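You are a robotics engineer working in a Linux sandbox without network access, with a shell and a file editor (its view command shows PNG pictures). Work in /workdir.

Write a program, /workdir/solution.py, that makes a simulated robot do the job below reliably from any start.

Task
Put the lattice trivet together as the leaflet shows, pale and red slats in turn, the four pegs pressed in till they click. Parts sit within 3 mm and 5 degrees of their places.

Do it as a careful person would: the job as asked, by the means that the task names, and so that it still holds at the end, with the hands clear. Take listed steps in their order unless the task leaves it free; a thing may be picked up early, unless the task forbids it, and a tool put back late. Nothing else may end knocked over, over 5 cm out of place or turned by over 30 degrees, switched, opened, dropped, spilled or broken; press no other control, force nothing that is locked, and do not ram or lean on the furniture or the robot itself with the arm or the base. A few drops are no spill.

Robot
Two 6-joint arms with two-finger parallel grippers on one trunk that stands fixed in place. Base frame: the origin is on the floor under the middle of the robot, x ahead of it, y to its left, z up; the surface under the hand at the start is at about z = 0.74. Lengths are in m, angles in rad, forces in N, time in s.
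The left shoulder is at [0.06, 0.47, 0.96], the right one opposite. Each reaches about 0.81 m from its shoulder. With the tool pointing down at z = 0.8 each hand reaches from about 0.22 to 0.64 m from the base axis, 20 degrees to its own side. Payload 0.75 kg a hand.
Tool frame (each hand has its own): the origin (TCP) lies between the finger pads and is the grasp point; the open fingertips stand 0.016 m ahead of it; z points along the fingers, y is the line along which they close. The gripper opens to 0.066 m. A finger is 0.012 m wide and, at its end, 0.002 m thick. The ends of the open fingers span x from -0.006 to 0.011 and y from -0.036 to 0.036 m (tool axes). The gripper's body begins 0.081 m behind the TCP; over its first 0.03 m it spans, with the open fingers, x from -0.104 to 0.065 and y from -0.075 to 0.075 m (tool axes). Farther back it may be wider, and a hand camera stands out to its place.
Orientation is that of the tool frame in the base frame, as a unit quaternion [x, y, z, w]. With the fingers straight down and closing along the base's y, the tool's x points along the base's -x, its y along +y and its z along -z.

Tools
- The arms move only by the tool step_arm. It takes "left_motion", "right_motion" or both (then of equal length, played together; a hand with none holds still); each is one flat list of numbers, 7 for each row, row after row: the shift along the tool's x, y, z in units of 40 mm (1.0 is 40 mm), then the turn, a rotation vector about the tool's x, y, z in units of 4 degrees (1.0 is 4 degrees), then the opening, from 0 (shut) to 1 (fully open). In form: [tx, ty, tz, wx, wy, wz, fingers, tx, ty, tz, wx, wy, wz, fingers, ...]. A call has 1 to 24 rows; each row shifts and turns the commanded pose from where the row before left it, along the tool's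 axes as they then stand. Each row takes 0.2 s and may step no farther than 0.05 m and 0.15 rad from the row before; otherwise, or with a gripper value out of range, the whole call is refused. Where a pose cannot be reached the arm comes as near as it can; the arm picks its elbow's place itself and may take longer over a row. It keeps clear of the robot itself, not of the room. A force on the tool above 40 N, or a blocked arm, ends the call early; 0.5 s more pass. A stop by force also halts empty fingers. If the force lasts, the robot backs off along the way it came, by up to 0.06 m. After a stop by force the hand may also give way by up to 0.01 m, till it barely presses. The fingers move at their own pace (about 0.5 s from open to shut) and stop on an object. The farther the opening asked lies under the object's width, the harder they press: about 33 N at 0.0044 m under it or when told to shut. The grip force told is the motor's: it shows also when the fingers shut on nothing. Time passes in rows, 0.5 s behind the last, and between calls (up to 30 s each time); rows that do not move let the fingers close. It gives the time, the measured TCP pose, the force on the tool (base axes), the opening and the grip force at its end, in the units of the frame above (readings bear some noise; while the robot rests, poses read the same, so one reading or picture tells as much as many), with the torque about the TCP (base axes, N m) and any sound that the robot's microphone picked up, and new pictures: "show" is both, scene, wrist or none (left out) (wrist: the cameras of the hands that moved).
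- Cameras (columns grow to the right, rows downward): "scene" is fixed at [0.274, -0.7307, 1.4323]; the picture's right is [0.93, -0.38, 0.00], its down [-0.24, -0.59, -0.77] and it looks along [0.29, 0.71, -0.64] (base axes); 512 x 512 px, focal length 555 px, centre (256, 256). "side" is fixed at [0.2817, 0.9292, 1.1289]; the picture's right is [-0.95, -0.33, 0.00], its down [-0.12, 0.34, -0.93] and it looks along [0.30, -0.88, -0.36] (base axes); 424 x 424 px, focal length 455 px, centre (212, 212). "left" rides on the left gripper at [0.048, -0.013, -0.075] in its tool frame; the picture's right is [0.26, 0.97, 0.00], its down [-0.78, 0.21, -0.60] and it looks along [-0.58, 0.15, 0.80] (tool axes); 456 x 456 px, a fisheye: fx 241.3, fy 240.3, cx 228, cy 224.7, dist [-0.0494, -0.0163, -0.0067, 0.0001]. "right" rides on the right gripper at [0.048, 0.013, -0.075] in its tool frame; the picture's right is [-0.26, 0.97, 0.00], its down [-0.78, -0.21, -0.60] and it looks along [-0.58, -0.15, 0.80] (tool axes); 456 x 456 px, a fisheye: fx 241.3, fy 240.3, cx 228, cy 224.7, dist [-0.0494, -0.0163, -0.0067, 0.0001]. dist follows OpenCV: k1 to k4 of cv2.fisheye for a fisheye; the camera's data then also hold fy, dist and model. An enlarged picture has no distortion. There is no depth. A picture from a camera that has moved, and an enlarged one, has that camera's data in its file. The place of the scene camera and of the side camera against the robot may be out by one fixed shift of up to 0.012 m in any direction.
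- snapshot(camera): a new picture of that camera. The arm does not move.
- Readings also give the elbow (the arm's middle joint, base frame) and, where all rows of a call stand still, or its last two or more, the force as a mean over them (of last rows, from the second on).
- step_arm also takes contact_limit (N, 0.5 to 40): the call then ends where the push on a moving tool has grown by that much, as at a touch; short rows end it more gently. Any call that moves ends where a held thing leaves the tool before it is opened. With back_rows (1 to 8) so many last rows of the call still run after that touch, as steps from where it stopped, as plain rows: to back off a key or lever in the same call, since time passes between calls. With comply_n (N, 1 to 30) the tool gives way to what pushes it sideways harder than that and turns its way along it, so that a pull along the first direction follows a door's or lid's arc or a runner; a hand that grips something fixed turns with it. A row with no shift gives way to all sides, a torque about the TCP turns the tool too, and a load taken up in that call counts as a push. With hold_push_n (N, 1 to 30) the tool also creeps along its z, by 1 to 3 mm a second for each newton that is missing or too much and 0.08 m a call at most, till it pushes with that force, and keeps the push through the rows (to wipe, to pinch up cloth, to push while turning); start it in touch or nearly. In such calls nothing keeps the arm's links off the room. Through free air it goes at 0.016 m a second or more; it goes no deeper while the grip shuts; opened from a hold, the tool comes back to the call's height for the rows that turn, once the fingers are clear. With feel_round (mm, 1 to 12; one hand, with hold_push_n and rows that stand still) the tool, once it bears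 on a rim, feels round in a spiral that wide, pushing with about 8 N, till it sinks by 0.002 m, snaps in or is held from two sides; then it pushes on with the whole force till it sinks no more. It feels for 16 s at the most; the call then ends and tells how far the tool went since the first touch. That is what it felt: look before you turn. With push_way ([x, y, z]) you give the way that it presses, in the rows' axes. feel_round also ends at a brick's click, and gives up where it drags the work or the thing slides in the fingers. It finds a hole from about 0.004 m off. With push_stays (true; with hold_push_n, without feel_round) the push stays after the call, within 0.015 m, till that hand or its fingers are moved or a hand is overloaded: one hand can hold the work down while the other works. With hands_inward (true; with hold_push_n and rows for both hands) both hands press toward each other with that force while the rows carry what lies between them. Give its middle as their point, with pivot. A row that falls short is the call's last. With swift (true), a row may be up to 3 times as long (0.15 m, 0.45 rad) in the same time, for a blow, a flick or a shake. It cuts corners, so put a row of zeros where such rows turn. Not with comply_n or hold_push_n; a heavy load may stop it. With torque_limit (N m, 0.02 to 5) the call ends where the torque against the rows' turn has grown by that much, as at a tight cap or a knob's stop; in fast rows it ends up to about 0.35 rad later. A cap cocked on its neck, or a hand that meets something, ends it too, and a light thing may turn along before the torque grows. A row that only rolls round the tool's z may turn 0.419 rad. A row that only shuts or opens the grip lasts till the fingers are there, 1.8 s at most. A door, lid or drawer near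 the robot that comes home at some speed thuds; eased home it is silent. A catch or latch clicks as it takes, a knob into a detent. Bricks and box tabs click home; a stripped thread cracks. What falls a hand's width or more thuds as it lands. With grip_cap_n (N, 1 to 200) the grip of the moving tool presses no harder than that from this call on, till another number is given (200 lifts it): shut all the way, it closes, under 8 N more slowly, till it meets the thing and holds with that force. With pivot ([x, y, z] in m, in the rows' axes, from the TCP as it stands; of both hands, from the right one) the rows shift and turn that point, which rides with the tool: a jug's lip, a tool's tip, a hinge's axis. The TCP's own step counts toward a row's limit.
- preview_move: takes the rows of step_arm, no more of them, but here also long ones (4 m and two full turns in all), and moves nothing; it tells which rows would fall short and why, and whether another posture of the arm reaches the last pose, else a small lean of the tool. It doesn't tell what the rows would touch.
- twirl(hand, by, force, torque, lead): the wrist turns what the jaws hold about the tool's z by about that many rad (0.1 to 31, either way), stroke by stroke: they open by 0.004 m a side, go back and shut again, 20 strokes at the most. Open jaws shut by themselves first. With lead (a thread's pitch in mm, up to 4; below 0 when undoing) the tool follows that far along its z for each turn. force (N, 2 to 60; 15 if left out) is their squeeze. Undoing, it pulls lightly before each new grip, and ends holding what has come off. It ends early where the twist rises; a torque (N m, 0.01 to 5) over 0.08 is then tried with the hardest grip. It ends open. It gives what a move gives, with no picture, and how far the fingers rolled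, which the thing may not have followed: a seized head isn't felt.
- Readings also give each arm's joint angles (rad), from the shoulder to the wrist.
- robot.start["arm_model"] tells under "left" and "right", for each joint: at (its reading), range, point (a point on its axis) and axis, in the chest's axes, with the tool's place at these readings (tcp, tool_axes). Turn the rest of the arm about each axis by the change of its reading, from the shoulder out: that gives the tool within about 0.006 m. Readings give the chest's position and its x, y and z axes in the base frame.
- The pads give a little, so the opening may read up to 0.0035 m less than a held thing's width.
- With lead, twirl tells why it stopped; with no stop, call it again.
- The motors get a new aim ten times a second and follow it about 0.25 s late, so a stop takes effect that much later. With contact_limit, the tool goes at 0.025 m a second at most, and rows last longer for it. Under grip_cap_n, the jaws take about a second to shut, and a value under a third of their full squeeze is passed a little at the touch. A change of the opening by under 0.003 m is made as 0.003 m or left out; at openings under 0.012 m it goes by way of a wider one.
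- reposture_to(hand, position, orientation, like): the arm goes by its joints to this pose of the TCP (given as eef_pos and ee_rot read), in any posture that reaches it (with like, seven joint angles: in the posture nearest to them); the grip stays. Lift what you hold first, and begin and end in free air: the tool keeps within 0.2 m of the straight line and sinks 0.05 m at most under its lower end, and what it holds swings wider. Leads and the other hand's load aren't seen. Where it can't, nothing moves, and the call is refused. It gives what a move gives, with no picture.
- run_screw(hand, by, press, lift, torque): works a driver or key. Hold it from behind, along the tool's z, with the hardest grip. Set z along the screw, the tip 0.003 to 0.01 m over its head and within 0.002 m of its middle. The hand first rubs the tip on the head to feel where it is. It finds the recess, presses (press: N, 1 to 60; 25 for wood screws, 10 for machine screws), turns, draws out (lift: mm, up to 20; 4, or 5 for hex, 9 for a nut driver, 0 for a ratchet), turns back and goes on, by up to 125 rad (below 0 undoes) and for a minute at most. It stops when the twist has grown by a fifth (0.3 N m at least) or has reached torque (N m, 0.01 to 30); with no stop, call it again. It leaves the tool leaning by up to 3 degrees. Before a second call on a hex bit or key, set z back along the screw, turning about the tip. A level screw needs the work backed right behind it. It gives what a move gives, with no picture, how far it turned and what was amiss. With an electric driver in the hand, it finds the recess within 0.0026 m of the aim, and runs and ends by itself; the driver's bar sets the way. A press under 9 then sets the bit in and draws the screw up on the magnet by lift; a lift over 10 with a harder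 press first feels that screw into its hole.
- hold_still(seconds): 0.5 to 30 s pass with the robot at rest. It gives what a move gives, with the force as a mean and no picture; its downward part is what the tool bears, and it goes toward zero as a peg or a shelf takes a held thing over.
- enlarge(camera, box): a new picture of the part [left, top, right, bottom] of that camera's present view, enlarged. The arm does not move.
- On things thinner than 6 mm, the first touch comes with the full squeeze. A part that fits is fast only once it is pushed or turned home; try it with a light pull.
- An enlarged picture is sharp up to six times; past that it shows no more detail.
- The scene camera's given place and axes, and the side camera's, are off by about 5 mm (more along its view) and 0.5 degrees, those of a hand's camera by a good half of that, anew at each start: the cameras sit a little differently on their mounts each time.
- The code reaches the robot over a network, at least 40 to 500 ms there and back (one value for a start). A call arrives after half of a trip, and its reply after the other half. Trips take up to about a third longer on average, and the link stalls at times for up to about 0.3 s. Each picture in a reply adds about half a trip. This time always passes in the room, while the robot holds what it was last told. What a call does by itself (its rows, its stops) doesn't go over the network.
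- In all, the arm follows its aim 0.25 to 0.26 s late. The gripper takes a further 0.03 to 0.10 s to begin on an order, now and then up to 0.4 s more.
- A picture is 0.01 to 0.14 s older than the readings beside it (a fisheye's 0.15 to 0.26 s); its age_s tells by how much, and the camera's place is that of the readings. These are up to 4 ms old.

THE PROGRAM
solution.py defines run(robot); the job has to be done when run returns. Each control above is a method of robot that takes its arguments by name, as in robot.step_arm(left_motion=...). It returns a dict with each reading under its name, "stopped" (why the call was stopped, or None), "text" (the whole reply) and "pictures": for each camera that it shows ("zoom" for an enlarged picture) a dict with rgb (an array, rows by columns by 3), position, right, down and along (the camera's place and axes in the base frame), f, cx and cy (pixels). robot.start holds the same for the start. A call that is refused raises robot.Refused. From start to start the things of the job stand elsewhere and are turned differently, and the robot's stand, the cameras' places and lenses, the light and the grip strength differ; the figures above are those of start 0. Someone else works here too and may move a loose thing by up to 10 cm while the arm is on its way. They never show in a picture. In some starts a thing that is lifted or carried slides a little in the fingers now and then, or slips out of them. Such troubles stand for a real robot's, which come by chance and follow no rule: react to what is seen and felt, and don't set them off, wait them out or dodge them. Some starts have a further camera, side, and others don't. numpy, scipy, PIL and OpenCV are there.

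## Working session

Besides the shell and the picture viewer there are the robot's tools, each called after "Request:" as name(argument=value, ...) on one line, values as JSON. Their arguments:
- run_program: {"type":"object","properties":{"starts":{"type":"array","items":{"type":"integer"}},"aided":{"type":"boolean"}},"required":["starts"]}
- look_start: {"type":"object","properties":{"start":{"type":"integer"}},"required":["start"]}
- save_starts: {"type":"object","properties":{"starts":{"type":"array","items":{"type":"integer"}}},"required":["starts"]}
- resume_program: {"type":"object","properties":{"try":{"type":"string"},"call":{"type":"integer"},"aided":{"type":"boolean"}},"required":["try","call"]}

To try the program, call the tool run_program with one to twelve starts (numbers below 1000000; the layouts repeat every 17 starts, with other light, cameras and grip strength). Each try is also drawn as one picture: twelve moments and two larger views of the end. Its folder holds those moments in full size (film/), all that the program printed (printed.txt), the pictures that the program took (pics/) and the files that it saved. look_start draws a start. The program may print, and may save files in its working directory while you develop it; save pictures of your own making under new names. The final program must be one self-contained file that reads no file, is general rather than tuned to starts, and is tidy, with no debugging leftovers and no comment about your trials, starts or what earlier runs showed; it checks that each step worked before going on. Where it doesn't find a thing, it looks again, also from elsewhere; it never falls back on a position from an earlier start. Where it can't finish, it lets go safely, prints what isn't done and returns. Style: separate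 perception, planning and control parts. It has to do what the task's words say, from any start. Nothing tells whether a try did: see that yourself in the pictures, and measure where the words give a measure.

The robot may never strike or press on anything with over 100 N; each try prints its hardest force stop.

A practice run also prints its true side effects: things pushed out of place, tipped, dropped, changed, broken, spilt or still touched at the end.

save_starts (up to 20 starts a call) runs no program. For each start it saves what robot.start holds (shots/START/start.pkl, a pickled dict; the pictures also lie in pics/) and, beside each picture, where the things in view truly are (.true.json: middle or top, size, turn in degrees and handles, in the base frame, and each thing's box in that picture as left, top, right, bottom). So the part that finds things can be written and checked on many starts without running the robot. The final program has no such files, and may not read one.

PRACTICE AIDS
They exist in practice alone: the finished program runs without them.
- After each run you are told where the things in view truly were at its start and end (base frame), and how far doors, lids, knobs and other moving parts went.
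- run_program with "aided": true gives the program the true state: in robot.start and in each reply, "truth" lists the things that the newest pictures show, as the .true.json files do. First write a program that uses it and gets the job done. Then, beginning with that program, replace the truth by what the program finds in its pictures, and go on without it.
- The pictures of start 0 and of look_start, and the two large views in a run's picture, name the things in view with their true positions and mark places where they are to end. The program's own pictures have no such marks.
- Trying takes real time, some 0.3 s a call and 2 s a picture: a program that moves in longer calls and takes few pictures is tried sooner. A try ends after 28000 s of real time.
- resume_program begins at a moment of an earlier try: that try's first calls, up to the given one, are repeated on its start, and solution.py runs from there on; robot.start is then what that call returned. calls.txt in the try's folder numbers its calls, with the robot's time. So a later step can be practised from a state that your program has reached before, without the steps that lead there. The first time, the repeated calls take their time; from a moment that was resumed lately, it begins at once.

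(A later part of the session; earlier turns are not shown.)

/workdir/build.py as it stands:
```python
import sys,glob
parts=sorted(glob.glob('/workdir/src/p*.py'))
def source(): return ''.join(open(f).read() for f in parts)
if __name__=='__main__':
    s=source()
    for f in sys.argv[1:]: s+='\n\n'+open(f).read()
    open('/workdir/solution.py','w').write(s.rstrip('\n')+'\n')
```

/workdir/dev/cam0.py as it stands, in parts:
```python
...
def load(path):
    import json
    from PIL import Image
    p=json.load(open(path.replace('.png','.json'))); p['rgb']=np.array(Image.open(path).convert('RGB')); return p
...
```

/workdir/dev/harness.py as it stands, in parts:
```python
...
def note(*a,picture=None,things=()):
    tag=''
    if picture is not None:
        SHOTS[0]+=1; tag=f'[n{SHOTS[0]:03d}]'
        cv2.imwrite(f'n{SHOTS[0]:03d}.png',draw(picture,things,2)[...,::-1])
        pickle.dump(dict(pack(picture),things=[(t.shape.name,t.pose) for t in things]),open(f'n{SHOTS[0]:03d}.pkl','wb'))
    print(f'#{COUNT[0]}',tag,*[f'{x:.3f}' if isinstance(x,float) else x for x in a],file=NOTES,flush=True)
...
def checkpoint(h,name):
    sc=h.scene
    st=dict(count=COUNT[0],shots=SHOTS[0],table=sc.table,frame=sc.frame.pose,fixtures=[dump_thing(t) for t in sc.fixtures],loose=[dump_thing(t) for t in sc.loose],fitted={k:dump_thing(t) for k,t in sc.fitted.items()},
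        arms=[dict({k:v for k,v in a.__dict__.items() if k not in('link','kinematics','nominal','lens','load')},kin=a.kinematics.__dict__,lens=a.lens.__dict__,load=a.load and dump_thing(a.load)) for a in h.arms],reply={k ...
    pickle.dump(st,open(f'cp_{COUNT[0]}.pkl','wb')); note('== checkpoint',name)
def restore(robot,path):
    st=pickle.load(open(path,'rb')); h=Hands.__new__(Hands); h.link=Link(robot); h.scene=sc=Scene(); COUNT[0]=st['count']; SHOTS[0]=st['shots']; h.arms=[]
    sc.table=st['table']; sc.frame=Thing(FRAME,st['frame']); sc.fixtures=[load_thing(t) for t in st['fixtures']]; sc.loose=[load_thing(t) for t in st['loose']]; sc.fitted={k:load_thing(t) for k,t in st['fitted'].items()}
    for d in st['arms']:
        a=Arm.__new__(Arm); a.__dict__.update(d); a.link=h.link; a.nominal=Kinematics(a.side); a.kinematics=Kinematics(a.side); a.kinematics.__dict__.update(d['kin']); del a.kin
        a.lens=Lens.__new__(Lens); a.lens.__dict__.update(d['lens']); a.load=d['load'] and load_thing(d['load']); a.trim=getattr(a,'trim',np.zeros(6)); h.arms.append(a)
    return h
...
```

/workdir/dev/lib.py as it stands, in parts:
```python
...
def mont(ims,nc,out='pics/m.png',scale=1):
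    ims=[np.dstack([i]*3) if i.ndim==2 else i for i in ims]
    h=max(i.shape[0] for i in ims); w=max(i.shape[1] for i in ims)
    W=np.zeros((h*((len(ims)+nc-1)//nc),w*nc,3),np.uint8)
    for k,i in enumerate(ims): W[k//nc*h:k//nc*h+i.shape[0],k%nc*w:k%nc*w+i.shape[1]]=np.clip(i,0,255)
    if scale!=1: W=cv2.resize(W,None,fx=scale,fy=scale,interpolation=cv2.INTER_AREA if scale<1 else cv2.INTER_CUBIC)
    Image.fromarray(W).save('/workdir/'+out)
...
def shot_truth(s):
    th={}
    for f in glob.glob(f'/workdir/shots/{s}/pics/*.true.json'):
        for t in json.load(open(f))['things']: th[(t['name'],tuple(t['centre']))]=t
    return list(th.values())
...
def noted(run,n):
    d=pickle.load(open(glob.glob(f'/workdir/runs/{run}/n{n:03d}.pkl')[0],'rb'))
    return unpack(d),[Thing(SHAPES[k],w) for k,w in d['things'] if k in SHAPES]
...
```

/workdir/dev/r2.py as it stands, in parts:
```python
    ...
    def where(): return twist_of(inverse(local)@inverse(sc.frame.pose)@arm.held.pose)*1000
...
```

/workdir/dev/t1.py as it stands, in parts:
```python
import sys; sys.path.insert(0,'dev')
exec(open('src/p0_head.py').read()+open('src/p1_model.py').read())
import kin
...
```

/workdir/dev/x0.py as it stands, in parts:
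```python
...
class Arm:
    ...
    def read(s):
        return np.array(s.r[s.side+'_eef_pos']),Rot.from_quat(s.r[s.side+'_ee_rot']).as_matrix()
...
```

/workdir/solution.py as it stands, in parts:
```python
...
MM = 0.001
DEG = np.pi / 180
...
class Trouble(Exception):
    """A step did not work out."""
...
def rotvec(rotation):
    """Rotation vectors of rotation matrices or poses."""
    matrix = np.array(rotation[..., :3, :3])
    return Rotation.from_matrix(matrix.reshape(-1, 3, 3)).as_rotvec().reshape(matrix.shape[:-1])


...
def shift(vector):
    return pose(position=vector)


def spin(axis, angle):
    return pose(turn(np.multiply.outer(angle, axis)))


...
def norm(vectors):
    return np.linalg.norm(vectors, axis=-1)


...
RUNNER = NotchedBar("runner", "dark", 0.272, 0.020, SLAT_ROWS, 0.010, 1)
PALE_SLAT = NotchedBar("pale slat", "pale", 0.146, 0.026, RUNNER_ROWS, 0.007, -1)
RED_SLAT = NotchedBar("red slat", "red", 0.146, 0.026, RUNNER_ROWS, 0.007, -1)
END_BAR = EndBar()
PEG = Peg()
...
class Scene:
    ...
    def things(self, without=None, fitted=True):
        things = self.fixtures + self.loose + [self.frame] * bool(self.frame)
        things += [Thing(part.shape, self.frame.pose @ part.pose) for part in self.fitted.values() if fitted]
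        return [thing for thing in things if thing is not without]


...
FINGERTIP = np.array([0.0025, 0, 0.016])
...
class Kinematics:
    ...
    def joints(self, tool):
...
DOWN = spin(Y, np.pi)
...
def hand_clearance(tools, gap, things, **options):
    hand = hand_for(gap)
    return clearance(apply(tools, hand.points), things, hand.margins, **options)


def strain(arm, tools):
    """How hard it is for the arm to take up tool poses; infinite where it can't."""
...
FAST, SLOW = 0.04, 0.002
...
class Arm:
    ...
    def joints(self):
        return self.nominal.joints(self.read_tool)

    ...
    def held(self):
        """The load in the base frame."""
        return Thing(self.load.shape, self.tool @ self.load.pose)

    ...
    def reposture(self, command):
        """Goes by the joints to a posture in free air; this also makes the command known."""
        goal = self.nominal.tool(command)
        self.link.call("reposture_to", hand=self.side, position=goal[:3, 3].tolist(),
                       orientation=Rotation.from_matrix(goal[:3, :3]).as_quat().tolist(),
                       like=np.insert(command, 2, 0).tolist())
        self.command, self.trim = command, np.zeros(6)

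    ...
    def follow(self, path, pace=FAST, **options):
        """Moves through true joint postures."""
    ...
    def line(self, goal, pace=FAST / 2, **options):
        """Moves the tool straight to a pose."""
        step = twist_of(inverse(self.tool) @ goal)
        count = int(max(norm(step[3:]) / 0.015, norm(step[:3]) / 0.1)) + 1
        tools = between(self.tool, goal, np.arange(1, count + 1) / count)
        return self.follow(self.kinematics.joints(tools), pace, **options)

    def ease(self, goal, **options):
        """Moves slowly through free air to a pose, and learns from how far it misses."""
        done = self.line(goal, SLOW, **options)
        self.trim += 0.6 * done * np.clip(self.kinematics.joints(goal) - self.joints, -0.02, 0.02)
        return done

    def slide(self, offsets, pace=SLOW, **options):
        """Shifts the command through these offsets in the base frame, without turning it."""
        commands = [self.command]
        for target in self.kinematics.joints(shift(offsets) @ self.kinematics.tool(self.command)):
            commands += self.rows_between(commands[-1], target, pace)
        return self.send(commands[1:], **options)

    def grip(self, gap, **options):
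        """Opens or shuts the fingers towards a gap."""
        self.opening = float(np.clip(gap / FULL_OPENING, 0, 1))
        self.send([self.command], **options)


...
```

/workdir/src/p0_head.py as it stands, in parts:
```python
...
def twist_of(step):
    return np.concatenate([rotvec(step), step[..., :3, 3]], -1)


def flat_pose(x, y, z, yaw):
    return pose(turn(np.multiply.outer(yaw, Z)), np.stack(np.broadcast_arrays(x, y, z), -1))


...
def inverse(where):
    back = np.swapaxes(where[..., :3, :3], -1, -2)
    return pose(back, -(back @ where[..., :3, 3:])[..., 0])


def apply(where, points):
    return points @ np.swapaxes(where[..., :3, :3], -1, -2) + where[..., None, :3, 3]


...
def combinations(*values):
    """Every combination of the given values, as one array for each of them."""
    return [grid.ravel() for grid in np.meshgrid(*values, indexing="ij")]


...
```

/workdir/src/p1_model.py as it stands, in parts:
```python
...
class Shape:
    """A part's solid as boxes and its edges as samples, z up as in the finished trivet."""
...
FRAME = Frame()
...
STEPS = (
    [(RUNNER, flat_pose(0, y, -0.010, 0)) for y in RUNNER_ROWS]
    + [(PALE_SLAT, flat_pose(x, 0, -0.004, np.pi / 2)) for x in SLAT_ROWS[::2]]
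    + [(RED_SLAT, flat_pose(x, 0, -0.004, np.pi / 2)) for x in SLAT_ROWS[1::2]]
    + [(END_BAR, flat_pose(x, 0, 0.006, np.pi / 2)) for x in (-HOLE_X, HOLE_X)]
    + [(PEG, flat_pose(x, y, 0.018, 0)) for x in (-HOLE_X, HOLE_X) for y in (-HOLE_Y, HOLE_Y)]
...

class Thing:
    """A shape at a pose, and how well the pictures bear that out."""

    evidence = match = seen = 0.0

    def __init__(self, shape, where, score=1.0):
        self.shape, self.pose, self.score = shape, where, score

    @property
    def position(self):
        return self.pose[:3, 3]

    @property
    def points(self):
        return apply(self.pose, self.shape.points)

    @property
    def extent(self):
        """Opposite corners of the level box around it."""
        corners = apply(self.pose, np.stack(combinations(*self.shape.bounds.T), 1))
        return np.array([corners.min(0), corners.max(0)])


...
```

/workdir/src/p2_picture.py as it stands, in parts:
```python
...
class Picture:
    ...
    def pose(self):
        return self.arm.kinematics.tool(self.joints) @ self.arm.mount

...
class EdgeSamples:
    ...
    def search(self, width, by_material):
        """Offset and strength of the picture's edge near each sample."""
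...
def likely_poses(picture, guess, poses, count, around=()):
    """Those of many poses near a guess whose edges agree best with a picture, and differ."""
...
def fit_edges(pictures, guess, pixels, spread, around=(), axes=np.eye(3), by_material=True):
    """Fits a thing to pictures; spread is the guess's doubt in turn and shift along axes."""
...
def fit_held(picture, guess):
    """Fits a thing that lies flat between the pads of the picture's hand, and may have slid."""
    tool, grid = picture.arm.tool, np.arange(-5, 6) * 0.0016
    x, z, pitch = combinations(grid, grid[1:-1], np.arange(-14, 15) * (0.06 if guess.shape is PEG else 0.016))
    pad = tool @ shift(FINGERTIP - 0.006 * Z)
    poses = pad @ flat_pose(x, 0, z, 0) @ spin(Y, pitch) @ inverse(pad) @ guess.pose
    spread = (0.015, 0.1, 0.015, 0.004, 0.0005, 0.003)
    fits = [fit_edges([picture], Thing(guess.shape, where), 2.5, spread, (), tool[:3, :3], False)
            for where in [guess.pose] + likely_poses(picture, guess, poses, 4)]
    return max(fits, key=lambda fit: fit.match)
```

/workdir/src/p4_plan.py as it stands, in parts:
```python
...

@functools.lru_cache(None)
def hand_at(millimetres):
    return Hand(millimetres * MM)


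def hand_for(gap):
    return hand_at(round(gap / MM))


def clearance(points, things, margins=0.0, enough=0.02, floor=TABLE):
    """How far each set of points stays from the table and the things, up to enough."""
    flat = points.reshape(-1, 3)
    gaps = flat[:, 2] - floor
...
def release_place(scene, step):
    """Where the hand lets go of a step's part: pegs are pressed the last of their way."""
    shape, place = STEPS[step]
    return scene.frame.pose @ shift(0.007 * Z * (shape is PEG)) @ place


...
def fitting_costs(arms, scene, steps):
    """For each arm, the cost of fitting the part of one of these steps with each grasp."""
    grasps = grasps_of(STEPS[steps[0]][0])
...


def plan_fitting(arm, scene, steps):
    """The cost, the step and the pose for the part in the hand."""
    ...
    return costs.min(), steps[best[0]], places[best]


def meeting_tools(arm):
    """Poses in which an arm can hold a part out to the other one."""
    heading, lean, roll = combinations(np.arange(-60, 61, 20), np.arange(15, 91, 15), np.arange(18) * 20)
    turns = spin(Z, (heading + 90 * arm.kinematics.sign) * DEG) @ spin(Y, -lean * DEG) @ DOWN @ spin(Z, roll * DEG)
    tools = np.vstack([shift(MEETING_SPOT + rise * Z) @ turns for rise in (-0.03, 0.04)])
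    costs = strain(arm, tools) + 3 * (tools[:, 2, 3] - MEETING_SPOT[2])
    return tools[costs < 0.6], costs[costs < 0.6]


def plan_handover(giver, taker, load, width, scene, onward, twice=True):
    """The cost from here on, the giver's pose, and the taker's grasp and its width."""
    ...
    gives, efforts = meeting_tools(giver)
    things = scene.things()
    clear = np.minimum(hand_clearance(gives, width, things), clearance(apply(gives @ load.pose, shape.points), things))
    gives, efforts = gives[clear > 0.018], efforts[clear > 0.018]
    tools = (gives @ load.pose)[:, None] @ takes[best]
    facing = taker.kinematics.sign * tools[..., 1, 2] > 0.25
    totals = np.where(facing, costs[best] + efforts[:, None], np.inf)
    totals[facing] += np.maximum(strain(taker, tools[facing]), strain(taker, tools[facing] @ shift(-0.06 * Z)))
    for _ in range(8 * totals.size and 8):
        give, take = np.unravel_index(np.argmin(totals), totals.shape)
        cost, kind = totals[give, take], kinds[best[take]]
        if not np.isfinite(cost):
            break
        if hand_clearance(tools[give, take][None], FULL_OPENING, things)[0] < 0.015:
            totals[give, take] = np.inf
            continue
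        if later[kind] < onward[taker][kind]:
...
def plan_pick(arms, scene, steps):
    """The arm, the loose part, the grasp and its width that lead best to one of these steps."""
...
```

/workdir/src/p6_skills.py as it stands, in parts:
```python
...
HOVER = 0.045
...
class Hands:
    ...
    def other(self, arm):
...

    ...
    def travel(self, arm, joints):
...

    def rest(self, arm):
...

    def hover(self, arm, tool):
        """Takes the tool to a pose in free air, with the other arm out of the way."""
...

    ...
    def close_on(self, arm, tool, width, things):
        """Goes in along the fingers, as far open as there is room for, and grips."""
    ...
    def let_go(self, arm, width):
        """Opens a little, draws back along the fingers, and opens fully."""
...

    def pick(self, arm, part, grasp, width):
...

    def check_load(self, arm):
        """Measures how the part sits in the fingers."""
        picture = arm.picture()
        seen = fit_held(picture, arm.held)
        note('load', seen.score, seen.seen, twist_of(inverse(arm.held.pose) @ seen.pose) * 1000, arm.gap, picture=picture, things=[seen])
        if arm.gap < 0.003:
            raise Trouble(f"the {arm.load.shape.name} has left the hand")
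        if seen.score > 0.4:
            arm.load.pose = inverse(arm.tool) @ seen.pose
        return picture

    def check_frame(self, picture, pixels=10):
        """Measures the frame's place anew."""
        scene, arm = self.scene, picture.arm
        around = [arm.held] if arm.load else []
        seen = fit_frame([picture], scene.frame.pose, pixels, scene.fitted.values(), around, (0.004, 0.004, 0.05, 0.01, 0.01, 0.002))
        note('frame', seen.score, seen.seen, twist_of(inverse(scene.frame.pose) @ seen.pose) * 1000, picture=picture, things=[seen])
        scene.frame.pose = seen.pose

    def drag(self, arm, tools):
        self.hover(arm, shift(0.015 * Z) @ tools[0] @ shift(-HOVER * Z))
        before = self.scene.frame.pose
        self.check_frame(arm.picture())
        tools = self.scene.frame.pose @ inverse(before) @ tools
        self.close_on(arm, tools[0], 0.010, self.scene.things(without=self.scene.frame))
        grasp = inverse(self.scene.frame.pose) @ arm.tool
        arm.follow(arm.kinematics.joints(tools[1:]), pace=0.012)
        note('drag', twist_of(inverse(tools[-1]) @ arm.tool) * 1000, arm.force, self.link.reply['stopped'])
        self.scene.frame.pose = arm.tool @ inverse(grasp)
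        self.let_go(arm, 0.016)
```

```bash
cd /workdir; python3 -c "
from dev.lib import *
ims=[cv2.imread(f'runs/028_start1/n{n:03d}.png')[...,::-1][:760,60:860] for n in (62,64,69,71)]
mont(ims,2,scale=.7)
"
```

```text
(no output)
```

View /workdir/pics/m.png

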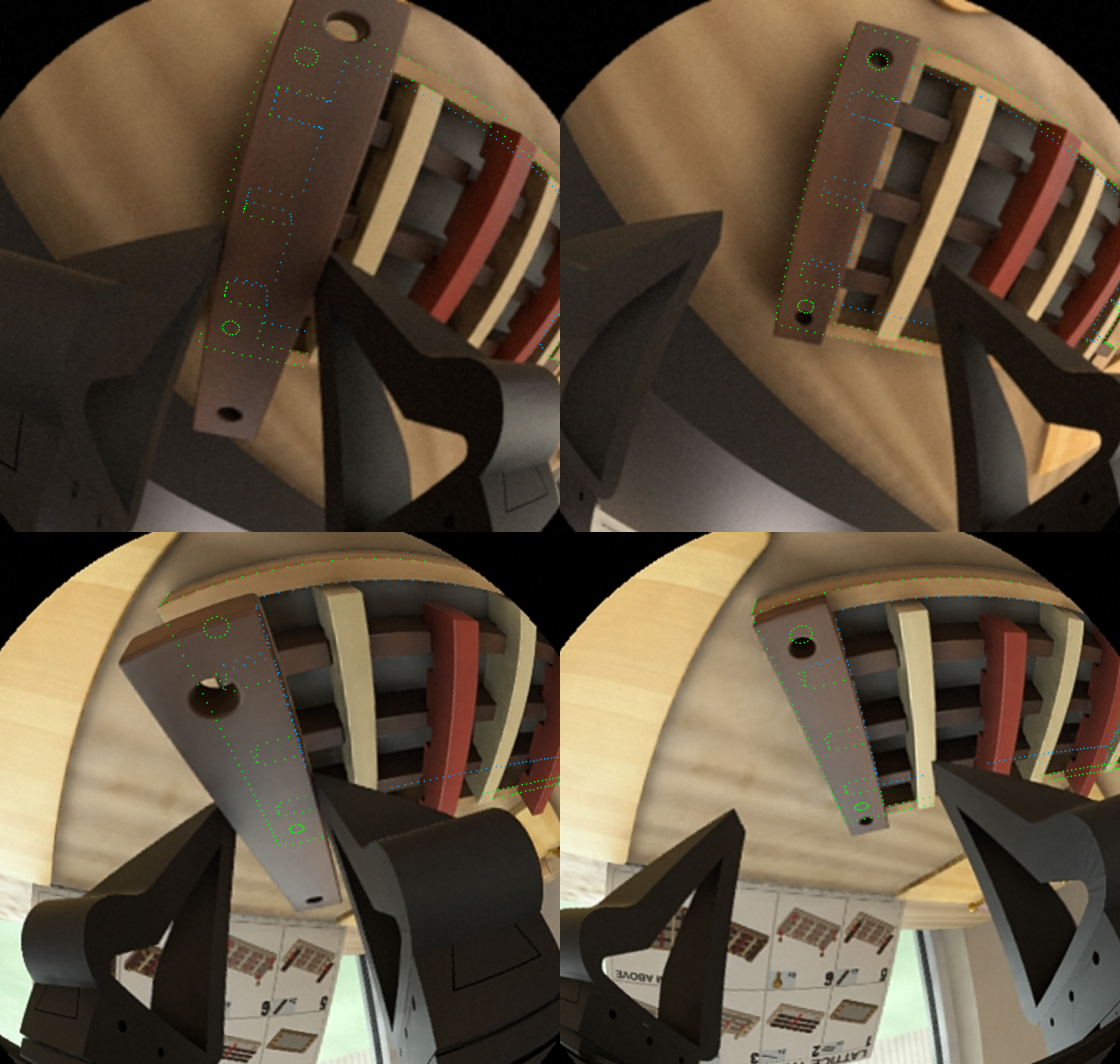

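```bash
cd /workdir; python3 - <<'EOF'
p='src/p1_model.py'; s=open(p).read()
s=s.replace('''class Thing:
    """A shape at a pose''','''@functools.lru_cache(None)
def assembly(steps):
    """The frame with the parts of these steps in their places, as one shape."""
    members = [(FRAME, pose())] + [STEPS[step] for step in steps]
    edges = [np.c_[apply(place, shape.edges[:, :3]),
                   (shape.edges[:, 3:12].reshape(-1, 3) @ place[:3, :3].T).reshape(-1, 9), shape.edges[:, 12:]]
             for shape, place in members]
    return Shape("trivet", "grey", np.vstack([apply(place, shape.boxes) for shape, place in members]), edges)


class Thing:
    """A shape at a pose''')
open(p,'w').write(s)
EOF
cat > dev/f1.py <<'EOF'
from lib import *
import re
np.set_printoptions(precision=1)
rng=np.random.default_rng(0)
def track(p,where,steps,around):
    guess=Thing(assembly(tuple(sorted(steps))),where); grid=np.arange(-6,7)*.002
    x,y,yaw=combinations(grid,grid,np.arange(-4,5)*.014)
    starts=likely_poses(p,guess,where@flat_pose(x,y,0,yaw),3,around)
    return [fit_edges([p],Thing(guess.shape,w),3,(.004,.004,.02,.003,.003,.0015),around,by_material=False) for w in starts]
for run,steps in (('027_start1',[]),('028_start1',[0,1,2,3,4,5])):
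    step=None; held=None; first=False
    for l in open(f'/workdir/runs/{run}/notes.txt'):
        m=re.search(r'fit .* (\d+) [\d.]+ (left|right)',l)
        if m: step=int(m[1]); first=True
        m=re.search(r'\[n(\d+)\] (load|frame)',l)
        if not m: continue
        p,(t,)=noted(run,int(m[1]))
        if m[2]=='load': held=t; continue
        if step is None: continue
        if not first: steps=steps+[step]
        around=[fit_held(p,held)] if first else []
        t0=time.time(); out=[]
        for j in range(3):
            F=track(p,t.pose@flat_pose(*rng.uniform(-.007,.007,2)*(j>0),0,rng.uniform(-.03,.03)*(j>0)),steps,around); f=max(F,key=lambda f:f.match)
            out.append(twist_of(inverse(t.pose)@f.pose)[2:]*1000)
        print(m[1],step,first,out[0],np.ptp(out,axis=0),np.array([f.match*100 for f in F]),round(f.seen,2),round(time.time()-t0,1)); first=False
EOF
cd dev; python3 f1.py
```

```text
006 2 True [ 0.2  0.3  0.1 -0.1] [0.2 0.1 0.  0. ] [81.5 81.  80.7] 0.23 0.5
008 2 False [ 1.4 -0.1 -0.4  0.1] [0.1 0.  0.  0. ] [76.9 76.9 77. ] 0.55 1.1
013 1 True [ 0.7 -0.3 -0.2 -0.1] [0. 0. 0. 0.] [76.5 76.5 76.4] 0.31 0.7
015 1 False [ 1.2  0.1 -0.4 -0.1] [0. 0. 0. 0.] [75.7 75.6 75.5] 0.67 1.8
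020 0 True [ 1.  -0.3 -0.1 -0.3] [0.2 0.  0.  0. ] [72.7 72.8 72.7] 0.34 1.1
022 0 False [ 1.  -0.1 -0.2 -0.1] [0.1 0.  0.  0. ] [73.6 73.7 73.7] 0.68 2.5
027 5 True [ 0.7 -0.1 -0.3  0.1] [0. 0. 0. 0.] [74.9 74.7 74.9] 0.47 2.0
029 5 False [-0.4 -0.1 -0.1  0. ] [0. 0. 0. 0.] [65.6 65.6 65.7] 0.57 2.5
034 4 True [ 0.4  0.2 -0.2 -0. ] [0. 0. 0. 0.] [74.9 74.8 74.8] 0.55 2.4
036 4 False [ 1.3  1.  -0.  -0.1] [0. 0. 0. 0.] [69.4 69.4 69.4] 0.69 3.1
041 3 True [-0.9  0.3 -0.1  0.4] [0.1 0.  0.  0. ] [68.3 68.2 68.2] 0.5 2.3
043 3 False [ 1.   0.5 -0.2  0.2] [0. 0. 0. 0.] [69.4 69.4 69.3] 0.69 3.3
048 7 True [ 0.8  0.2 -0.1 -0.1] [0. 0. 0. 0.] [76. 76. 76.] 0.52 2.6
050 7 False [-0.2 -0.3 -0.   0.2] [0. 0. 0. 0.] [68.4 68.4 68.4] 0.72 3.9
055 6 True [-0.4  0.  -0.   0.1] [0. 0. 0. 0.] [68.7 68.6 68.6] 0.53 2.9
057 6 False [ 0.2  0.7 -0.1  0.1] [0. 0. 0. 0.] [63.9 63.9 63.9] 0.68 3.8
062 8 True [-0.4  5.6  0.1  0.3] [0.2 0.  0.  0. ] [61.2 61.9 61.9] 0.39 2.3
064 8 False [-3.9  4.2 -0.2  1. ] [3.7 4.2 0.4 1.5] [47.8 41.3 51. ] 0.64 3.2
069 9 True [-1.3  0.6  0.1  0.2] [0.8 0.  0.1 0. ] [59.5 59.5 59.5] 0.39 2.5
071 9 False [ 5.8 -0.5 -0.3  0.4] [0.5 0.1 0.1 0.1] [62.7 62.7 62.5] 0.56 3.3
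```

```bash
cd /workdir; python3 - <<'EOF'
p='src/p2_picture.py'; s=open(p).read()
old=s[s.index("    fits = [fit_edges([picture], Thing(guess.shape, where), 2.5"):]
new='''    fits = [fit_edges([picture], Thing(guess.shape, where), 2.5, spread, (), tool[:3, :3], False)
            for where in [guess.pose] + likely_poses(picture, guess, poses, 4)]
    return max(fits, key=lambda fit: fit.match + 0.05 * (fit is fits[0]))


def track_trivet(picture, where, steps, around):
    """Fits the frame, with the parts of these steps in it, near where it was."""
    guess, grid = Thing(assembly(tuple(sorted(steps))), where), np.arange(-6, 7) * 0.002
    x, y, yaw = combinations(grid, grid, np.arange(-4, 5) * 0.014)
    spread = (0.004, 0.004, 0.02, 0.003, 0.003, 0.0015)
    fits = [fit_edges([picture], Thing(guess.shape, start), 3, spread, around, by_material=False)
            for start in likely_poses(picture, guess, where @ flat_pose(x, y, 0, yaw), 2, around)]
    return max(fits, key=lambda fit: fit.match, default=guess)


'''
s=s.replace(old,new)
open(p,'w').write(s)

p='src/p4_plan.py'; s=open(p).read()
s=s.replace('''def meeting_tools(arm):''','''# How a part is worked into its seat: its pitch, and stages of offsets in mm along it, across it and up.
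SLAT_ENTRY = (0, [[(0, 0, 20), (0, 0, 17), (1, 1, 15), (-1, -1, 13), (1, -1, 11), (-1, 1, 9)],
                  [(1, 1, 7), (-1, -1, 5), (1, -1, 3.5), (0, 0, 2)]])
ENTRIES = {
    RUNNER: (2.2 * DEG, [[(2.5, 0, 29), (2.5, 0, 25), (2.5, 1.5, 23.5), (2.5, -1.5, 21.5), (2.5, 0, 20), (-3, 0, 18),
                          (-3, 0, 15)], [(-3, 1.5, 13.5), (-3, -1.5, 11.5), (-1, 0, 10)]]),
    PALE_SLAT: SLAT_ENTRY,
    RED_SLAT: SLAT_ENTRY,
    END_BAR: (0, [[(0, 0, 4), (0, 0, 2)]]),
    PEG: (0, [[(0, 0, 21), (0, 0, 18), (1, 0, 17), (0, 1, 16), (-1, 0, 15), (0, -1, 14), (0, 0, 12)],
              [(0, 0, 7), (1, 0, 5.5), (0, 1, 4.5), (-1, 0, 3.5), (0, -1, 2.5), (0, 0, 1.5)]]),
}


def plan_entry(arm, place, upright, sway):
    """Stages of tool poses that work the load into a place; upright is that place with its z up."""
    pitch, stages = ENTRIES[arm.load.shape]
    basis = upright @ spin(Z, np.pi * ((inverse(upright) @ shift(arm.kinematics.shoulder))[0, 3] > 0))
    tool = spin(Y, -pitch) @ inverse(basis) @ place @ inverse(arm.load.pose)
    return [basis @ shift(np.multiply(stage, [sway, sway, 1]) * MM) @ tool for stage in stages + [[(0, 0, 0)]]]


def meeting_tools(arm):''')
s=s.replace("    for _ in range(8 * totals.size and 8):","    for _ in range(min(8, totals.size)):")
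open(p,'w').write(s)

p='src/p6_skills.py'; s=open(p).read()
old=s[s.index("    def check_load(self, arm):"):s.index("    def drag(self")]
new='''    def check_load(self, arm):
        """Measures how the part sits in the fingers."""
        picture = arm.picture()
        seen = fit_held(picture, arm.held)
        note('load', seen.match, seen.seen, twist_of(inverse(arm.tool) @ seen.pose @ inverse(arm.load.pose)) * 1000, arm.gap, picture=picture, things=[seen])
        if arm.gap < 0.003:
            raise Trouble(f"the {arm.load.shape.name} has left the hand")
        if seen.match > 0.4:
            arm.load.pose = inverse(arm.tool) @ seen.pose
        return picture

    def check_frame(self, picture):
        """Measures the frame's place anew."""
        scene, arm = self.scene, picture.arm
        seen = track_trivet(picture, scene.frame.pose, scene.fitted, [arm.held] if arm.load else [])
        note('frame', seen.match, seen.seen, twist_of(inverse(scene.frame.pose) @ seen.pose) * 1000, picture=picture, things=[seen])
        scene.frame.pose = seen.pose

    def hand_over(self, giver, steps):
        """Passes the load to the other hand."""
        taker, shape = self.other(giver), giver.load.shape
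        onward = fitting_costs(self.arms, self.scene, steps)
        cost, give, take, width = plan_handover(giver, taker, giver.load, giver.gap, self.scene, onward)
        note('handover', cost, width)
        if give is None:
            raise Trouble(f"no way to hand the {shape.name} over")
        self.hover(giver, give)
        self.check_load(giver)
        taker.opening = 1.0
        self.travel(taker, taker.kinematics.joints(giver.held.pose @ take @ shift(-0.06 * Z)))
        taker.reposture(taker.command - taker.trim)
        picture, hand = taker.picture(), Thing(hand_for(giver.gap), giver.tool)
        seen = fit_edges([picture], giver.held, 12, (0.02,) * 3 + (0.003,) * 3, [hand])
        note('offer', seen.score, seen.match, seen.seen, twist_of(inverse(giver.held.pose) @ seen.pose) * 1000, picture=picture, things=[seen])
        self.close_on(taker, seen.pose @ take, width, [hand])
        taker.load = Thing(shape, inverse(take))
        self.let_go(giver, giver.gap)
        self.rest(giver)
        self.check_load(taker)
        return taker

    def enter(self, arm, stages):
        """Works the load down through these stages; tells whether the hand got to the last."""
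        arm.ease(shift(0.007 * Z) @ stages[0][0])
        arm.ease(stages[0][0])
        note('entry', twist_of(inverse(stages[0][0]) @ arm.tool) * 1000, arm.force)
        for stage in stages:
            options = {"contact_limit": 8} if stage is stages[-1] else {}
            arm.follow(arm.kinematics.joints(stage), SLOW, **options)
            note('stage', (arm.tool - stage[-1])[:3, 3] * 1000, arm.force)
            if arm.tool[2, 3] - stage[-1, 2, 3] > 0.0045:
                return False
        return True

    def fit(self, arm, steps):
        """Sets the load into the place of one of these steps."""
        scene, shape = self.scene, arm.load.shape
        for attempt in range(4):
            cost, step, place = plan_fitting(arm, scene, steps)
            note('fit', shape.name, step, cost, arm.side)
            place, upright = inverse(scene.frame.pose) @ place, inverse(scene.frame.pose) @ release_place(scene, step)
            aside = -0.04 * np.sign(place[0, 3]) * X * (shape is END_BAR)
            self.hover(arm, scene.frame.pose @ shift(HOVER * Z + aside) @ place @ inverse(arm.load.pose))
            self.check_frame(self.check_load(arm))
            stages = plan_entry(arm, scene.frame.pose @ place, scene.frame.pose @ upright, 1 + 0.5 * attempt)
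            if shape is END_BAR:
                arm.line(shift(0.02 * Z) @ stages[0][0])
            down = self.enter(arm, stages)
            self.check_load(arm)
            misfit = (arm.held.points - apply(scene.frame.pose @ place, shape.points))[:, 2]
            note('down', down, misfit.min() * 1000, misfit.max() * 1000)
            if down and misfit.max() < 0.007:
                break
            arm.line(shift(0.03 * Z) @ arm.tool)
        else:
            raise Trouble(f"the {shape.name} does not go into its place")
        width = arm.gap
        if shape is RUNNER:
            arm.grip(0.016)
            arm.follow(arm.kinematics.joints(arm.tool @ shift(np.outer([4, -4, 0], Y) * MM)), SLOW)
        self.let_go(arm, width)
        scene.fitted[step] = Thing(*STEPS[step])
        return step

'''
s=s.replace(old,new)
open(p,'w').write(s)
EOF
cat > dev/r6.py <<'EOF'
def off(f,seat):
    sy=seat@f.shape.symmetries; d=inverse(sy)@f.pose; k=np.argmin(norm(rotvec(d))); return twist_of(d[k])*1000
def result(h,arm,step):
    sc=h.scene; p=arm.picture(); shape=STEPS[step][0]; seat=sc.frame.pose@STEPS[step][1]; t=sc.fitted.pop(step)
    f=fit_edges([p],Thing(shape,seat),4,(.004,.004,.05,.005,.005,.0005),sc.things(),by_material=False); sc.fitted[step]=t
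    note('result',off(f,seat),f.match,f.seen,picture=p,things=[f])
def run(robot):
    h=restore(robot,'/workdir/runs/027_start1/cp_216.pkl'); sc=h.scene
    for steps in ([6,7],[8,9]):
        while steps:
            arm,part,grasp,width=plan_pick(h.arms,sc,steps)
            try: h.pick(arm,part,grasp,width)
            except Trouble as e:
                note('trouble',e); arm.load=None; arm.grip(.066)
                if part not in sc.loose: sc.loose.append(part)
                continue
            step=h.fit(arm,steps); steps.remove(step); result(h,arm,step)
        checkpoint(h,'group')
EOF
python3 build.py dev/harness.py dev/truth.py dev/r6.py; python3 -m py_compile solution.py
```

```text
(no output)
```

Request:
resume_program(try="027_start1", call=216, aided=true)

```text
start 1: the program ran to its end; ended at 608 s after 95 calls; force stops 0; side effects: none; picture: runs/029_start1/film.png
truly, at the start (base frame, m): trivet frame middle [0.539, -0.002, 0.752], turned 15.0 degrees; long dark runner middle [0.535, 0.201, 0.76], turned 0.0 degrees; long dark runner middle [0.535, 0.245, 0.76], turned 0.0 degrees; long dark runner middle [0.535, 0.289, 0.76], turned 0.0 degrees; pale slat middle [0.4, -0.278, 0.763], turned -95.0 degrees; red slat middle [0.537, -0.29, 0.763], turned -95.0 degrees; pale slat middle [0.446, -0.282, 0.763], turned -95.0 degrees; red slat middle [0.583, -0.295, 0.763], turned -95.0 degrees; pale slat middle [0.486, -0.351, 0.763], turned -80.0 degrees; end bar middle [0.55, 0.339, 0.756], turned -90.0 degrees; end bar middle [0.655, -0.323, 0.756], turned -30.0 degrees; brass peg middle [0.414, 0.38, 0.757], turned -107.0 degrees; brass peg middle [0.52, 0.395, 0.77], turned 90.0 degrees; brass peg middle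 [0.555, 0.448, 0.747], turned 121.0 degrees; brass peg middle [0.697, 0.379, 0.757], turned -141.0 degrees; slat board middle [0.534, -0.29, 0.745], turned -95.0 degrees
truly, at the end (base frame, m): trivet frame middle [0.376, 0.015, 0.752], turned -44.0 degrees; long dark runner middle [0.377, 0.015, 0.755], turned -44.0 degrees; long dark runner middle [0.345, -0.017, 0.755], turned -44.0 degrees; long dark runner middle [0.408, 0.047, 0.755], turned -44.0 degrees; pale slat middle [0.438, -0.045, 0.761], turned -135.0 degrees; red slat middle [0.407, -0.015, 0.761], turned -134.0 degrees; pale slat middle [0.377, 0.015, 0.761], turned 46.0 degrees; red slat middle [0.346, 0.045, 0.761], turned -135.0 degrees; pale slat middle [0.315, 0.075, 0.761], turned -134.0 degrees; end bar middle [0.283, 0.106, 0.771], turned 136.0 degrees; end bar middle [0.469, -0.076, 0.771], turned -45.0 degrees; brass peg middle [0.414, 0.38, 0.757], turned -107.0 degrees; brass peg middle [0.52, 0.395, 0.77], turned 90.0 degrees; brass peg middle [0.555, 0.448, 0.747], turned 121.0 degrees; brass peg middle [0.697, 0.379, 0.757], turned -141.0 degrees; slat board middle [0.534, -0.29, 0.745], turned -95.0 degrees
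```

```bash
cd /workdir; cat runs/029_start1/notes.txt | cut -c1-150
```

```text
#219 [n045] pick red slat 0.920 0.655 [ 2.1  3.3 -9.1  2.1 -0.3 -0.6]
#222  close_on [-0.8  2.  -1.   0.2  0.6  0.2] None
#223  gap 0.011
#225 [n046] load 0.892 0.336 [ 4.3 -7.6  2.1 -0.2 -0.1 -1.3] 0.011
#225  fit red slat 7 0.001 right
#228 [n047] load 0.907 0.333 [ 3.  26.5  3.9  0.4  0.  -0.6] 0.011
#228 [n048] frame 0.764 0.518 [-2.4  4.6  3.1  0.3 -0.   0.5]
#230  entry [1.3 0.8 0.9 0.7 0.1 1.8] [2.  3.1 1.2]
#232  stage [1.9 0.5 3.6] [ 6.1  7.  -1.9]
#234  stage [-0.5 -0.7 -1.3] [ 0.  -1.6  4.8]
#235     reply stopped in row 3 (right hand): the force on the tool changed by as much as was asked; the commanded pose now lies on the row's line, as
#235  stage [-0.7 -0.6  0.7] [-0.5 -2.2 -0.5]
#236 [n049] load 0.550 0.368 [-12.3 -38.6  -4.8   1.4  -0.7   2.2] 0.011
#236  down True -3.517 2.038
#240 [n050] result [-1.9 -0.3  5.2 -2.2 -0.3 -0.2] 0.585 0.630
#243 [n051] pick red slat 0.895 0.625 [  0.2   6.6 -10.6   1.1  -0.   -0.5]
#246  close_on [-3.8  4.2  5.3  0.5  1.4  0.8] None
#247  gap 0.011
#249 [n052] load 0.681 0.346 [  3.9 -21.5  -6.    0.8  -0.   -2.1] 0.011
#249  fit red slat 6 0.003 right
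#252 [n053] load 0.694 0.364 [  2.8 -17.6  -4.6   2.2   0.2  -1. ] 0.011
#252 [n054] frame 0.735 0.491 [-0.9 -2.   0.3 -0.5  0.4  0.1]
#254  entry [-4.2 -5.4  3.8 -2.1  0.1 -2.5] [-1.6 -1.2  1.8]
#256  stage [ 0.4 -0.9  1. ] [ 5.9  9.3 -2.3]
#258  stage [-1.1 -1.2 -2. ] [-2.4 -4.7  5.6]
#259     reply stopped in row 3 (right hand): the force on the tool changed by as much as was asked; the commanded pose now lies on the row's line, as
#259  stage [-1.  -1.1 -0.1] [3.4 7.5 5.6]
#260 [n055] load 0.613 0.357 [-12.9 -40.6   1.1   0.9  -0.7   1.8] 0.011
#260  down True -3.822 1.012
#264 [n056] result [ -1.7  -0.4 -10.   -2.5  -1.   -0.2] 0.454 0.649
#264  == checkpoint group
#268 [n057] pick end bar 0.973 0.928 [  1.3   3.2 -10.9   4.2  -1.8   0.6]
#271  close_on [-0.7  6.  -2.   2.1  0.2  0.6] None
#272  gap 0.027
#274 [n058] load 0.756 0.661 [  1.  -15.    5.   -1.2   0.1   0.2] 0.027
#274  fit end bar 8 0.278 left
#277 [n059] load 0.581 0.657 [  4.4 -21.8   5.5   0.9   0.4   0.8] 0.027
#277 [n060] frame 0.703 0.419 [ 2.1 -2.7 -0.8  0.8 -0.2  0.4]
#280  entry [-3.8 -0.9  0.9 -0.4  0.4  0.4] [ 1.3 -1.7  1.3]
#281  stage [ 0.2 -0.2  0.2] [-3.6  3.   1.9]
#282  stage [ 0.7 -0.   0.9] [ 0.5 -2.6  3.3]
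#283 [n061] load 0.574 0.667 [ 4.3  1.  -1.2 -0.5  0.2  0.5] 0.027
#283  down True 0.273 0.441
#287 [n062] result [ 0.3 -0.3 11.  -0.7  0.2 -0.5] 0.761 0.942
#291 [n063] pick end bar 0.963 0.694 [ -0.7  -0.6 -15.3  -1.8  -0.4  -0.2]
#294  close_on [ 0.6  5.5 -1.2  1.1  1.2  0.5] None
#295  gap 0.027
#297 [n064] load 0.713 0.501 [ 3.2 -4.2  6.8 -0.5 -0.1 -0.6] 0.027
#297  fit end bar 9 0.356 right
#301 [n065] load 0.646 0.521 [  2.1 -14.2  -9.1   0.3  -0.6   1.3] 0.027
#301 [n066] frame 0.800 0.404 [-2.6  1.9 -1.6 -0.4  0.5 -0.6]
#304  entry [-1.8  3.7  6.5  1.4  0.3  0.8] [0.6 0.7 2.1]
#305  stage [ 0.7 -0.3  0.6] [-4.5 -4.4  3.3]
#306  stage [ 0.4 -0.1  0.2] [ 0.2 -1.5  3.7]
#307 [n067] load 0.628 0.540 [ 8.2 -0.9 -0.9  0.  -0.2  0.4] 0.027
#307  down True -0.590 0.355
#311 [n068] result [ 0.6 -0.2 -4.7  0.1 -0.2 -0.5] 0.725 0.535
#311  == checkpoint group
```

```bash
cd /workdir; cat > dev/r7.py <<'EOF'
def plan_press(arms,scene,step):
    top=(scene.frame.pose@STEPS[step][1]@shift(.006*Z))[:3,3]
    heading,lean,roll=combinations(np.arange(24)*15,np.arange(0,61,10),np.arange(12)*30)
    tools=shift(top)@spin(Z,heading*DEG)@spin(Y,lean*DEG)@DOWN@spin(Z,roll*DEG)@shift(-FINGERTIP)
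    opts=[]
    for arm in arms:
        costs=strain(arm,tools)+(lean*DEG)**2+.02*np.abs(arm.kinematics.joints(tools)-arm.joints).sum(1)
        costs[np.isfinite(costs)]+=np.where(hand_clearance(shift(.005*Z)@tools[np.isfinite(costs)],0,[t for t in scene.things() if t.shape is not PEG])>.008,0,np.inf)
        opts.append((costs.min(),arm,tools[np.argmin(costs)]))
    return min(opts,key=lambda o:o[0])
def press(h,step):
    c,arm,tool=plan_press(h.arms,h.scene,step); note('press',c,arm.side,np.arccos(-tool[2,2])/DEG)
    arm.opening=1; h.hover(arm,shift(.05*Z)@tool); before=h.scene.frame.pose
    p=arm.picture(); t=h.scene.fitted.pop(step); h.check_frame(p)
    f=fit_edges([p],Thing(PEG,release_place(h.scene,step)),8,(.02,.02,.02,.001,.001,.006),h.scene.things()); h.scene.fitted[step]=t
    note('peg',twist_of(inverse(h.scene.frame.pose@STEPS[step][1])@f.pose)*1000,f.score,f.match,picture=p,things=[f])
    tool=h.scene.frame.pose@inverse(before)@tool
    arm.opening=0; arm.line(shift(.02*Z)@tool); arm.line(shift(-.002*Z)@tool,SLOW,contact_limit=6)
    note('touch',(arm.tool-tool)[:3,3]*1000,arm.force,arm.gap)
    for k in range(7):
        done=arm.slide(np.array([[0,0,-.002]])); note('push',k,(arm.tool-tool)[:3,3]*1000,arm.force,h.link.reply.get('sound'))
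        if not done or 'click' in h.link.reply['text']: note(h.link.reply['text'],list(h.link.reply)); break
    arm.line(shift(.05*Z)@tool); arm.grip(.066)
    p=arm.picture(); t=h.scene.fitted.pop(step)
    f=fit_edges([p],Thing(PEG,h.scene.frame.pose@STEPS[step][1]),8,(.02,.02,.02,.001,.001,.006),h.scene.things()); h.scene.fitted[step]=t
    note('peg',twist_of(inverse(h.scene.frame.pose@STEPS[step][1])@f.pose)*1000,f.score,f.match,picture=p,things=[f])
def run(robot):
    h=restore(robot,'/workdir/runs/029_start1/cp_311.pkl'); sc=h.scene; steps=[10,11,12,13]
    for k in range(2):
        arm,part,grasp,width=plan_pick(h.arms,sc,steps); note('plan',arm.side,part.position*1000,width,np.arccos(-(part.pose@grasp)[2,2])/DEG)
        h.pick(arm,part,grasp,width)
        for j in range(3):
            if np.isfinite(plan_fitting(arm,sc,steps)[0]): break
            arm=h.hand_over(arm,steps)
        step=h.fit(arm,steps); steps.remove(step); checkpoint(h,'in')
        press(h,step); checkpoint(h,'pressed')
EOF
python3 build.py dev/harness.py dev/truth.py dev/r7.py; python3 -m py_compile solution.py
```

```text
(no output)
```

Request:
resume_program(try="029_start1", call=311, aided=true)

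```text
start 1: the program crashed; ended at 617 s after 4 calls; force stops 0; side effects: none; picture: runs/030_start1/film.png
truly, at the start (base frame, m): trivet frame middle [0.539, -0.002, 0.752], turned 15.0 degrees; long dark runner middle [0.535, 0.201, 0.76], turned 0.0 degrees; long dark runner middle [0.535, 0.245, 0.76], turned 0.0 degrees; long dark runner middle [0.535, 0.289, 0.76], turned 0.0 degrees; pale slat middle [0.4, -0.278, 0.763], turned -95.0 degrees; red slat middle [0.537, -0.29, 0.763], turned -95.0 degrees; pale slat middle [0.446, -0.282, 0.763], turned -95.0 degrees; red slat middle [0.583, -0.295, 0.763], turned -95.0 degrees; pale slat middle [0.486, -0.351, 0.763], turned -80.0 degrees; end bar middle [0.55, 0.339, 0.756], turned -90.0 degrees; end bar middle [0.655, -0.323, 0.756], turned -30.0 degrees; brass peg middle [0.414, 0.38, 0.757], turned -107.0 degrees; brass peg middle [0.52, 0.395, 0.77], turned 90.0 degrees; brass peg middle [0.555, 0.448, 0.747], turned 121.0 degrees; brass peg middle [0.697, 0.379, 0.757], turned -141.0 degrees; slat board middle [0.534, -0.29, 0.745], turned -95.0 degrees
truly, at the end (base frame, m): trivet frame middle [0.376, 0.015, 0.752], turned -44.0 degrees; long dark runner middle [0.377, 0.015, 0.755], turned -44.0 degrees; long dark runner middle [0.345, -0.017, 0.755], turned -44.0 degrees; long dark runner middle [0.408, 0.047, 0.755], turned -44.0 degrees; pale slat middle [0.438, -0.045, 0.761], turned -135.0 degrees; red slat middle [0.407, -0.015, 0.761], turned -134.0 degrees; pale slat middle [0.377, 0.015, 0.761], turned 46.0 degrees; red slat middle [0.346, 0.045, 0.761], turned -135.0 degrees; pale slat middle [0.315, 0.075, 0.761], turned -134.0 degrees; end bar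 middle [0.283, 0.106, 0.771], turned 136.0 degrees; end bar middle [0.469, -0.076, 0.771], turned -45.0 degrees; brass peg middle [0.414, 0.38, 0.757], turned -107.0 degrees; brass peg middle [0.52, 0.395, 0.77], turned 90.0 degrees; brass peg middle [0.555, 0.448, 0.747], turned 121.0 degrees; brass peg middle [0.697, 0.379, 0.757], turned -141.0 degrees; runner board middle [0.55, 0.297, 0.759], turned -90.0 degrees
Traceback (most recent call last):
  File "solution.py", line 1688, in run
    h.pick(arm,part,grasp,width)
    ~~~~~~^^^^^^^^^^^^^^^^^^^^^^
  File "solution.py", line 1480, in pick
    raise Trouble(f"the {part.shape.name} is not where it was")
<run_path>.Trouble: the peg is not where it was
```

```bash
cd /workdir; cat runs/030_start1/notes.txt | cut -c1-250
```

```text
#311  plan left [410.4 368.3 759.4] 0.018 19.000
#315 [n069] pick peg 0.333 0.808 [ 49.9  18.3  -9.9  -3.1  -4.5 -17.5]
```

```bash
cd /workdir; python3 -c "
from dev.lib import *
p,t=noted('030_start1',69)
mont([cv2.imread(f'runs/030_start1/n069.png')[...,::-1][:700,100:800]],1,scale=1)
print(shot_truth(1)[0].keys()); print([t for t in shot_truth(1) if 'peg' in t['name']])
"
```

```text
dict_keys(['name', 'centre', 'size', 'yaw', 'tilt', 'foot_top_z', 'box'])
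[{'name': 'brass peg', 'centre': [0.414, 0.38, 0.757], 'size': [0.018, 0.018, 0.037], 'yaw': -107.0, 'tilt': 79, 'foot_top_z': [0.743, 0.771], 'box': [299, 175, 319, 187]}, {'name': 'brass peg', 'centre': [0.52, 0.395, 0.77], 'size': [0.018, 0.018, 0.037], 'yaw': 90.0, 'tilt': 0, 'foot_top_z': [0.752, 0.789], 'box': [291, 227, 300, 237]}, {'name': 'brass peg', 'centre': [0.555, 0.448, 0.747], 'size': [0.018, 0.018, 0.037], 'yaw': 121.0, 'tilt': 79, 'foot_top_z': [0.733, 0.761]}, {'name': 'brass peg', 'centre': [0.697, 0.379, 0.757], 'size': [0.018, 0.018, 0.037], 'yaw': -141.0, 'tilt': 79, 'foot_top_z': [0.743, 0.771], 'box': [251, 269, 262, 282]}]
```

View /workdir/pics/m.png

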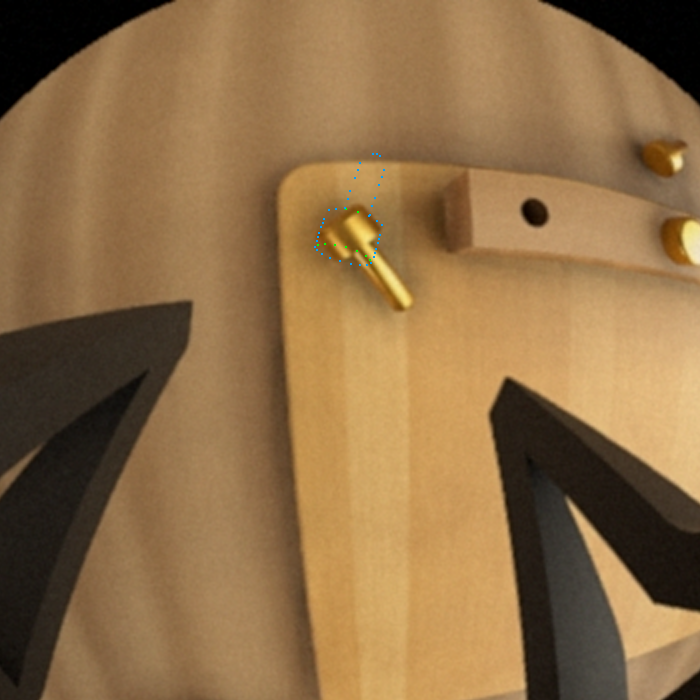

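```bash
cd /workdir; python3 -c "
from dev.lib import *
ims=[]
for s in (0,3,5,7,9,12):
    st=pickle.load(open(f'shots/{s}/start.pkl','rb')); d=st['pictures']['scene']; ims.append(d['rgb']); print(s,np.round(d['position'],2),np.round(d['along'],2),round(d['f']),list(st['pictures']))
mont(ims,3,scale=.8)
"; ls shots
```

```text
0 [ 0.27 -0.73  1.43] [ 0.29  0.71 -0.64] 555 ['scene', 'right', 'left', 'side']
3 [-0.04 -0.8   2.25] [ 0.33  0.46 -0.83] 703 ['scene', 'right', 'left', 'side']
5 [0.01 0.78 1.86] [ 0.34 -0.57 -0.75] 698 ['scene', 'right', 'left', 'side']
7 [ 0.85 -0.87  1.88] [-0.28  0.53 -0.8 ] 686 ['scene', 'right', 'left', 'side']
9 [ 0.06 -1.    1.58] [ 0.42  0.72 -0.56] 690 ['scene', 'right', 'left', 'side']
12 [ 0.24 -0.77  1.4 ] [ 0.25  0.74 -0.62] 554 ['scene', 'right', 'left', 'side']
0
1
10
11
12
13
14
15
16
2
3
4
5
6
7
8
9
```

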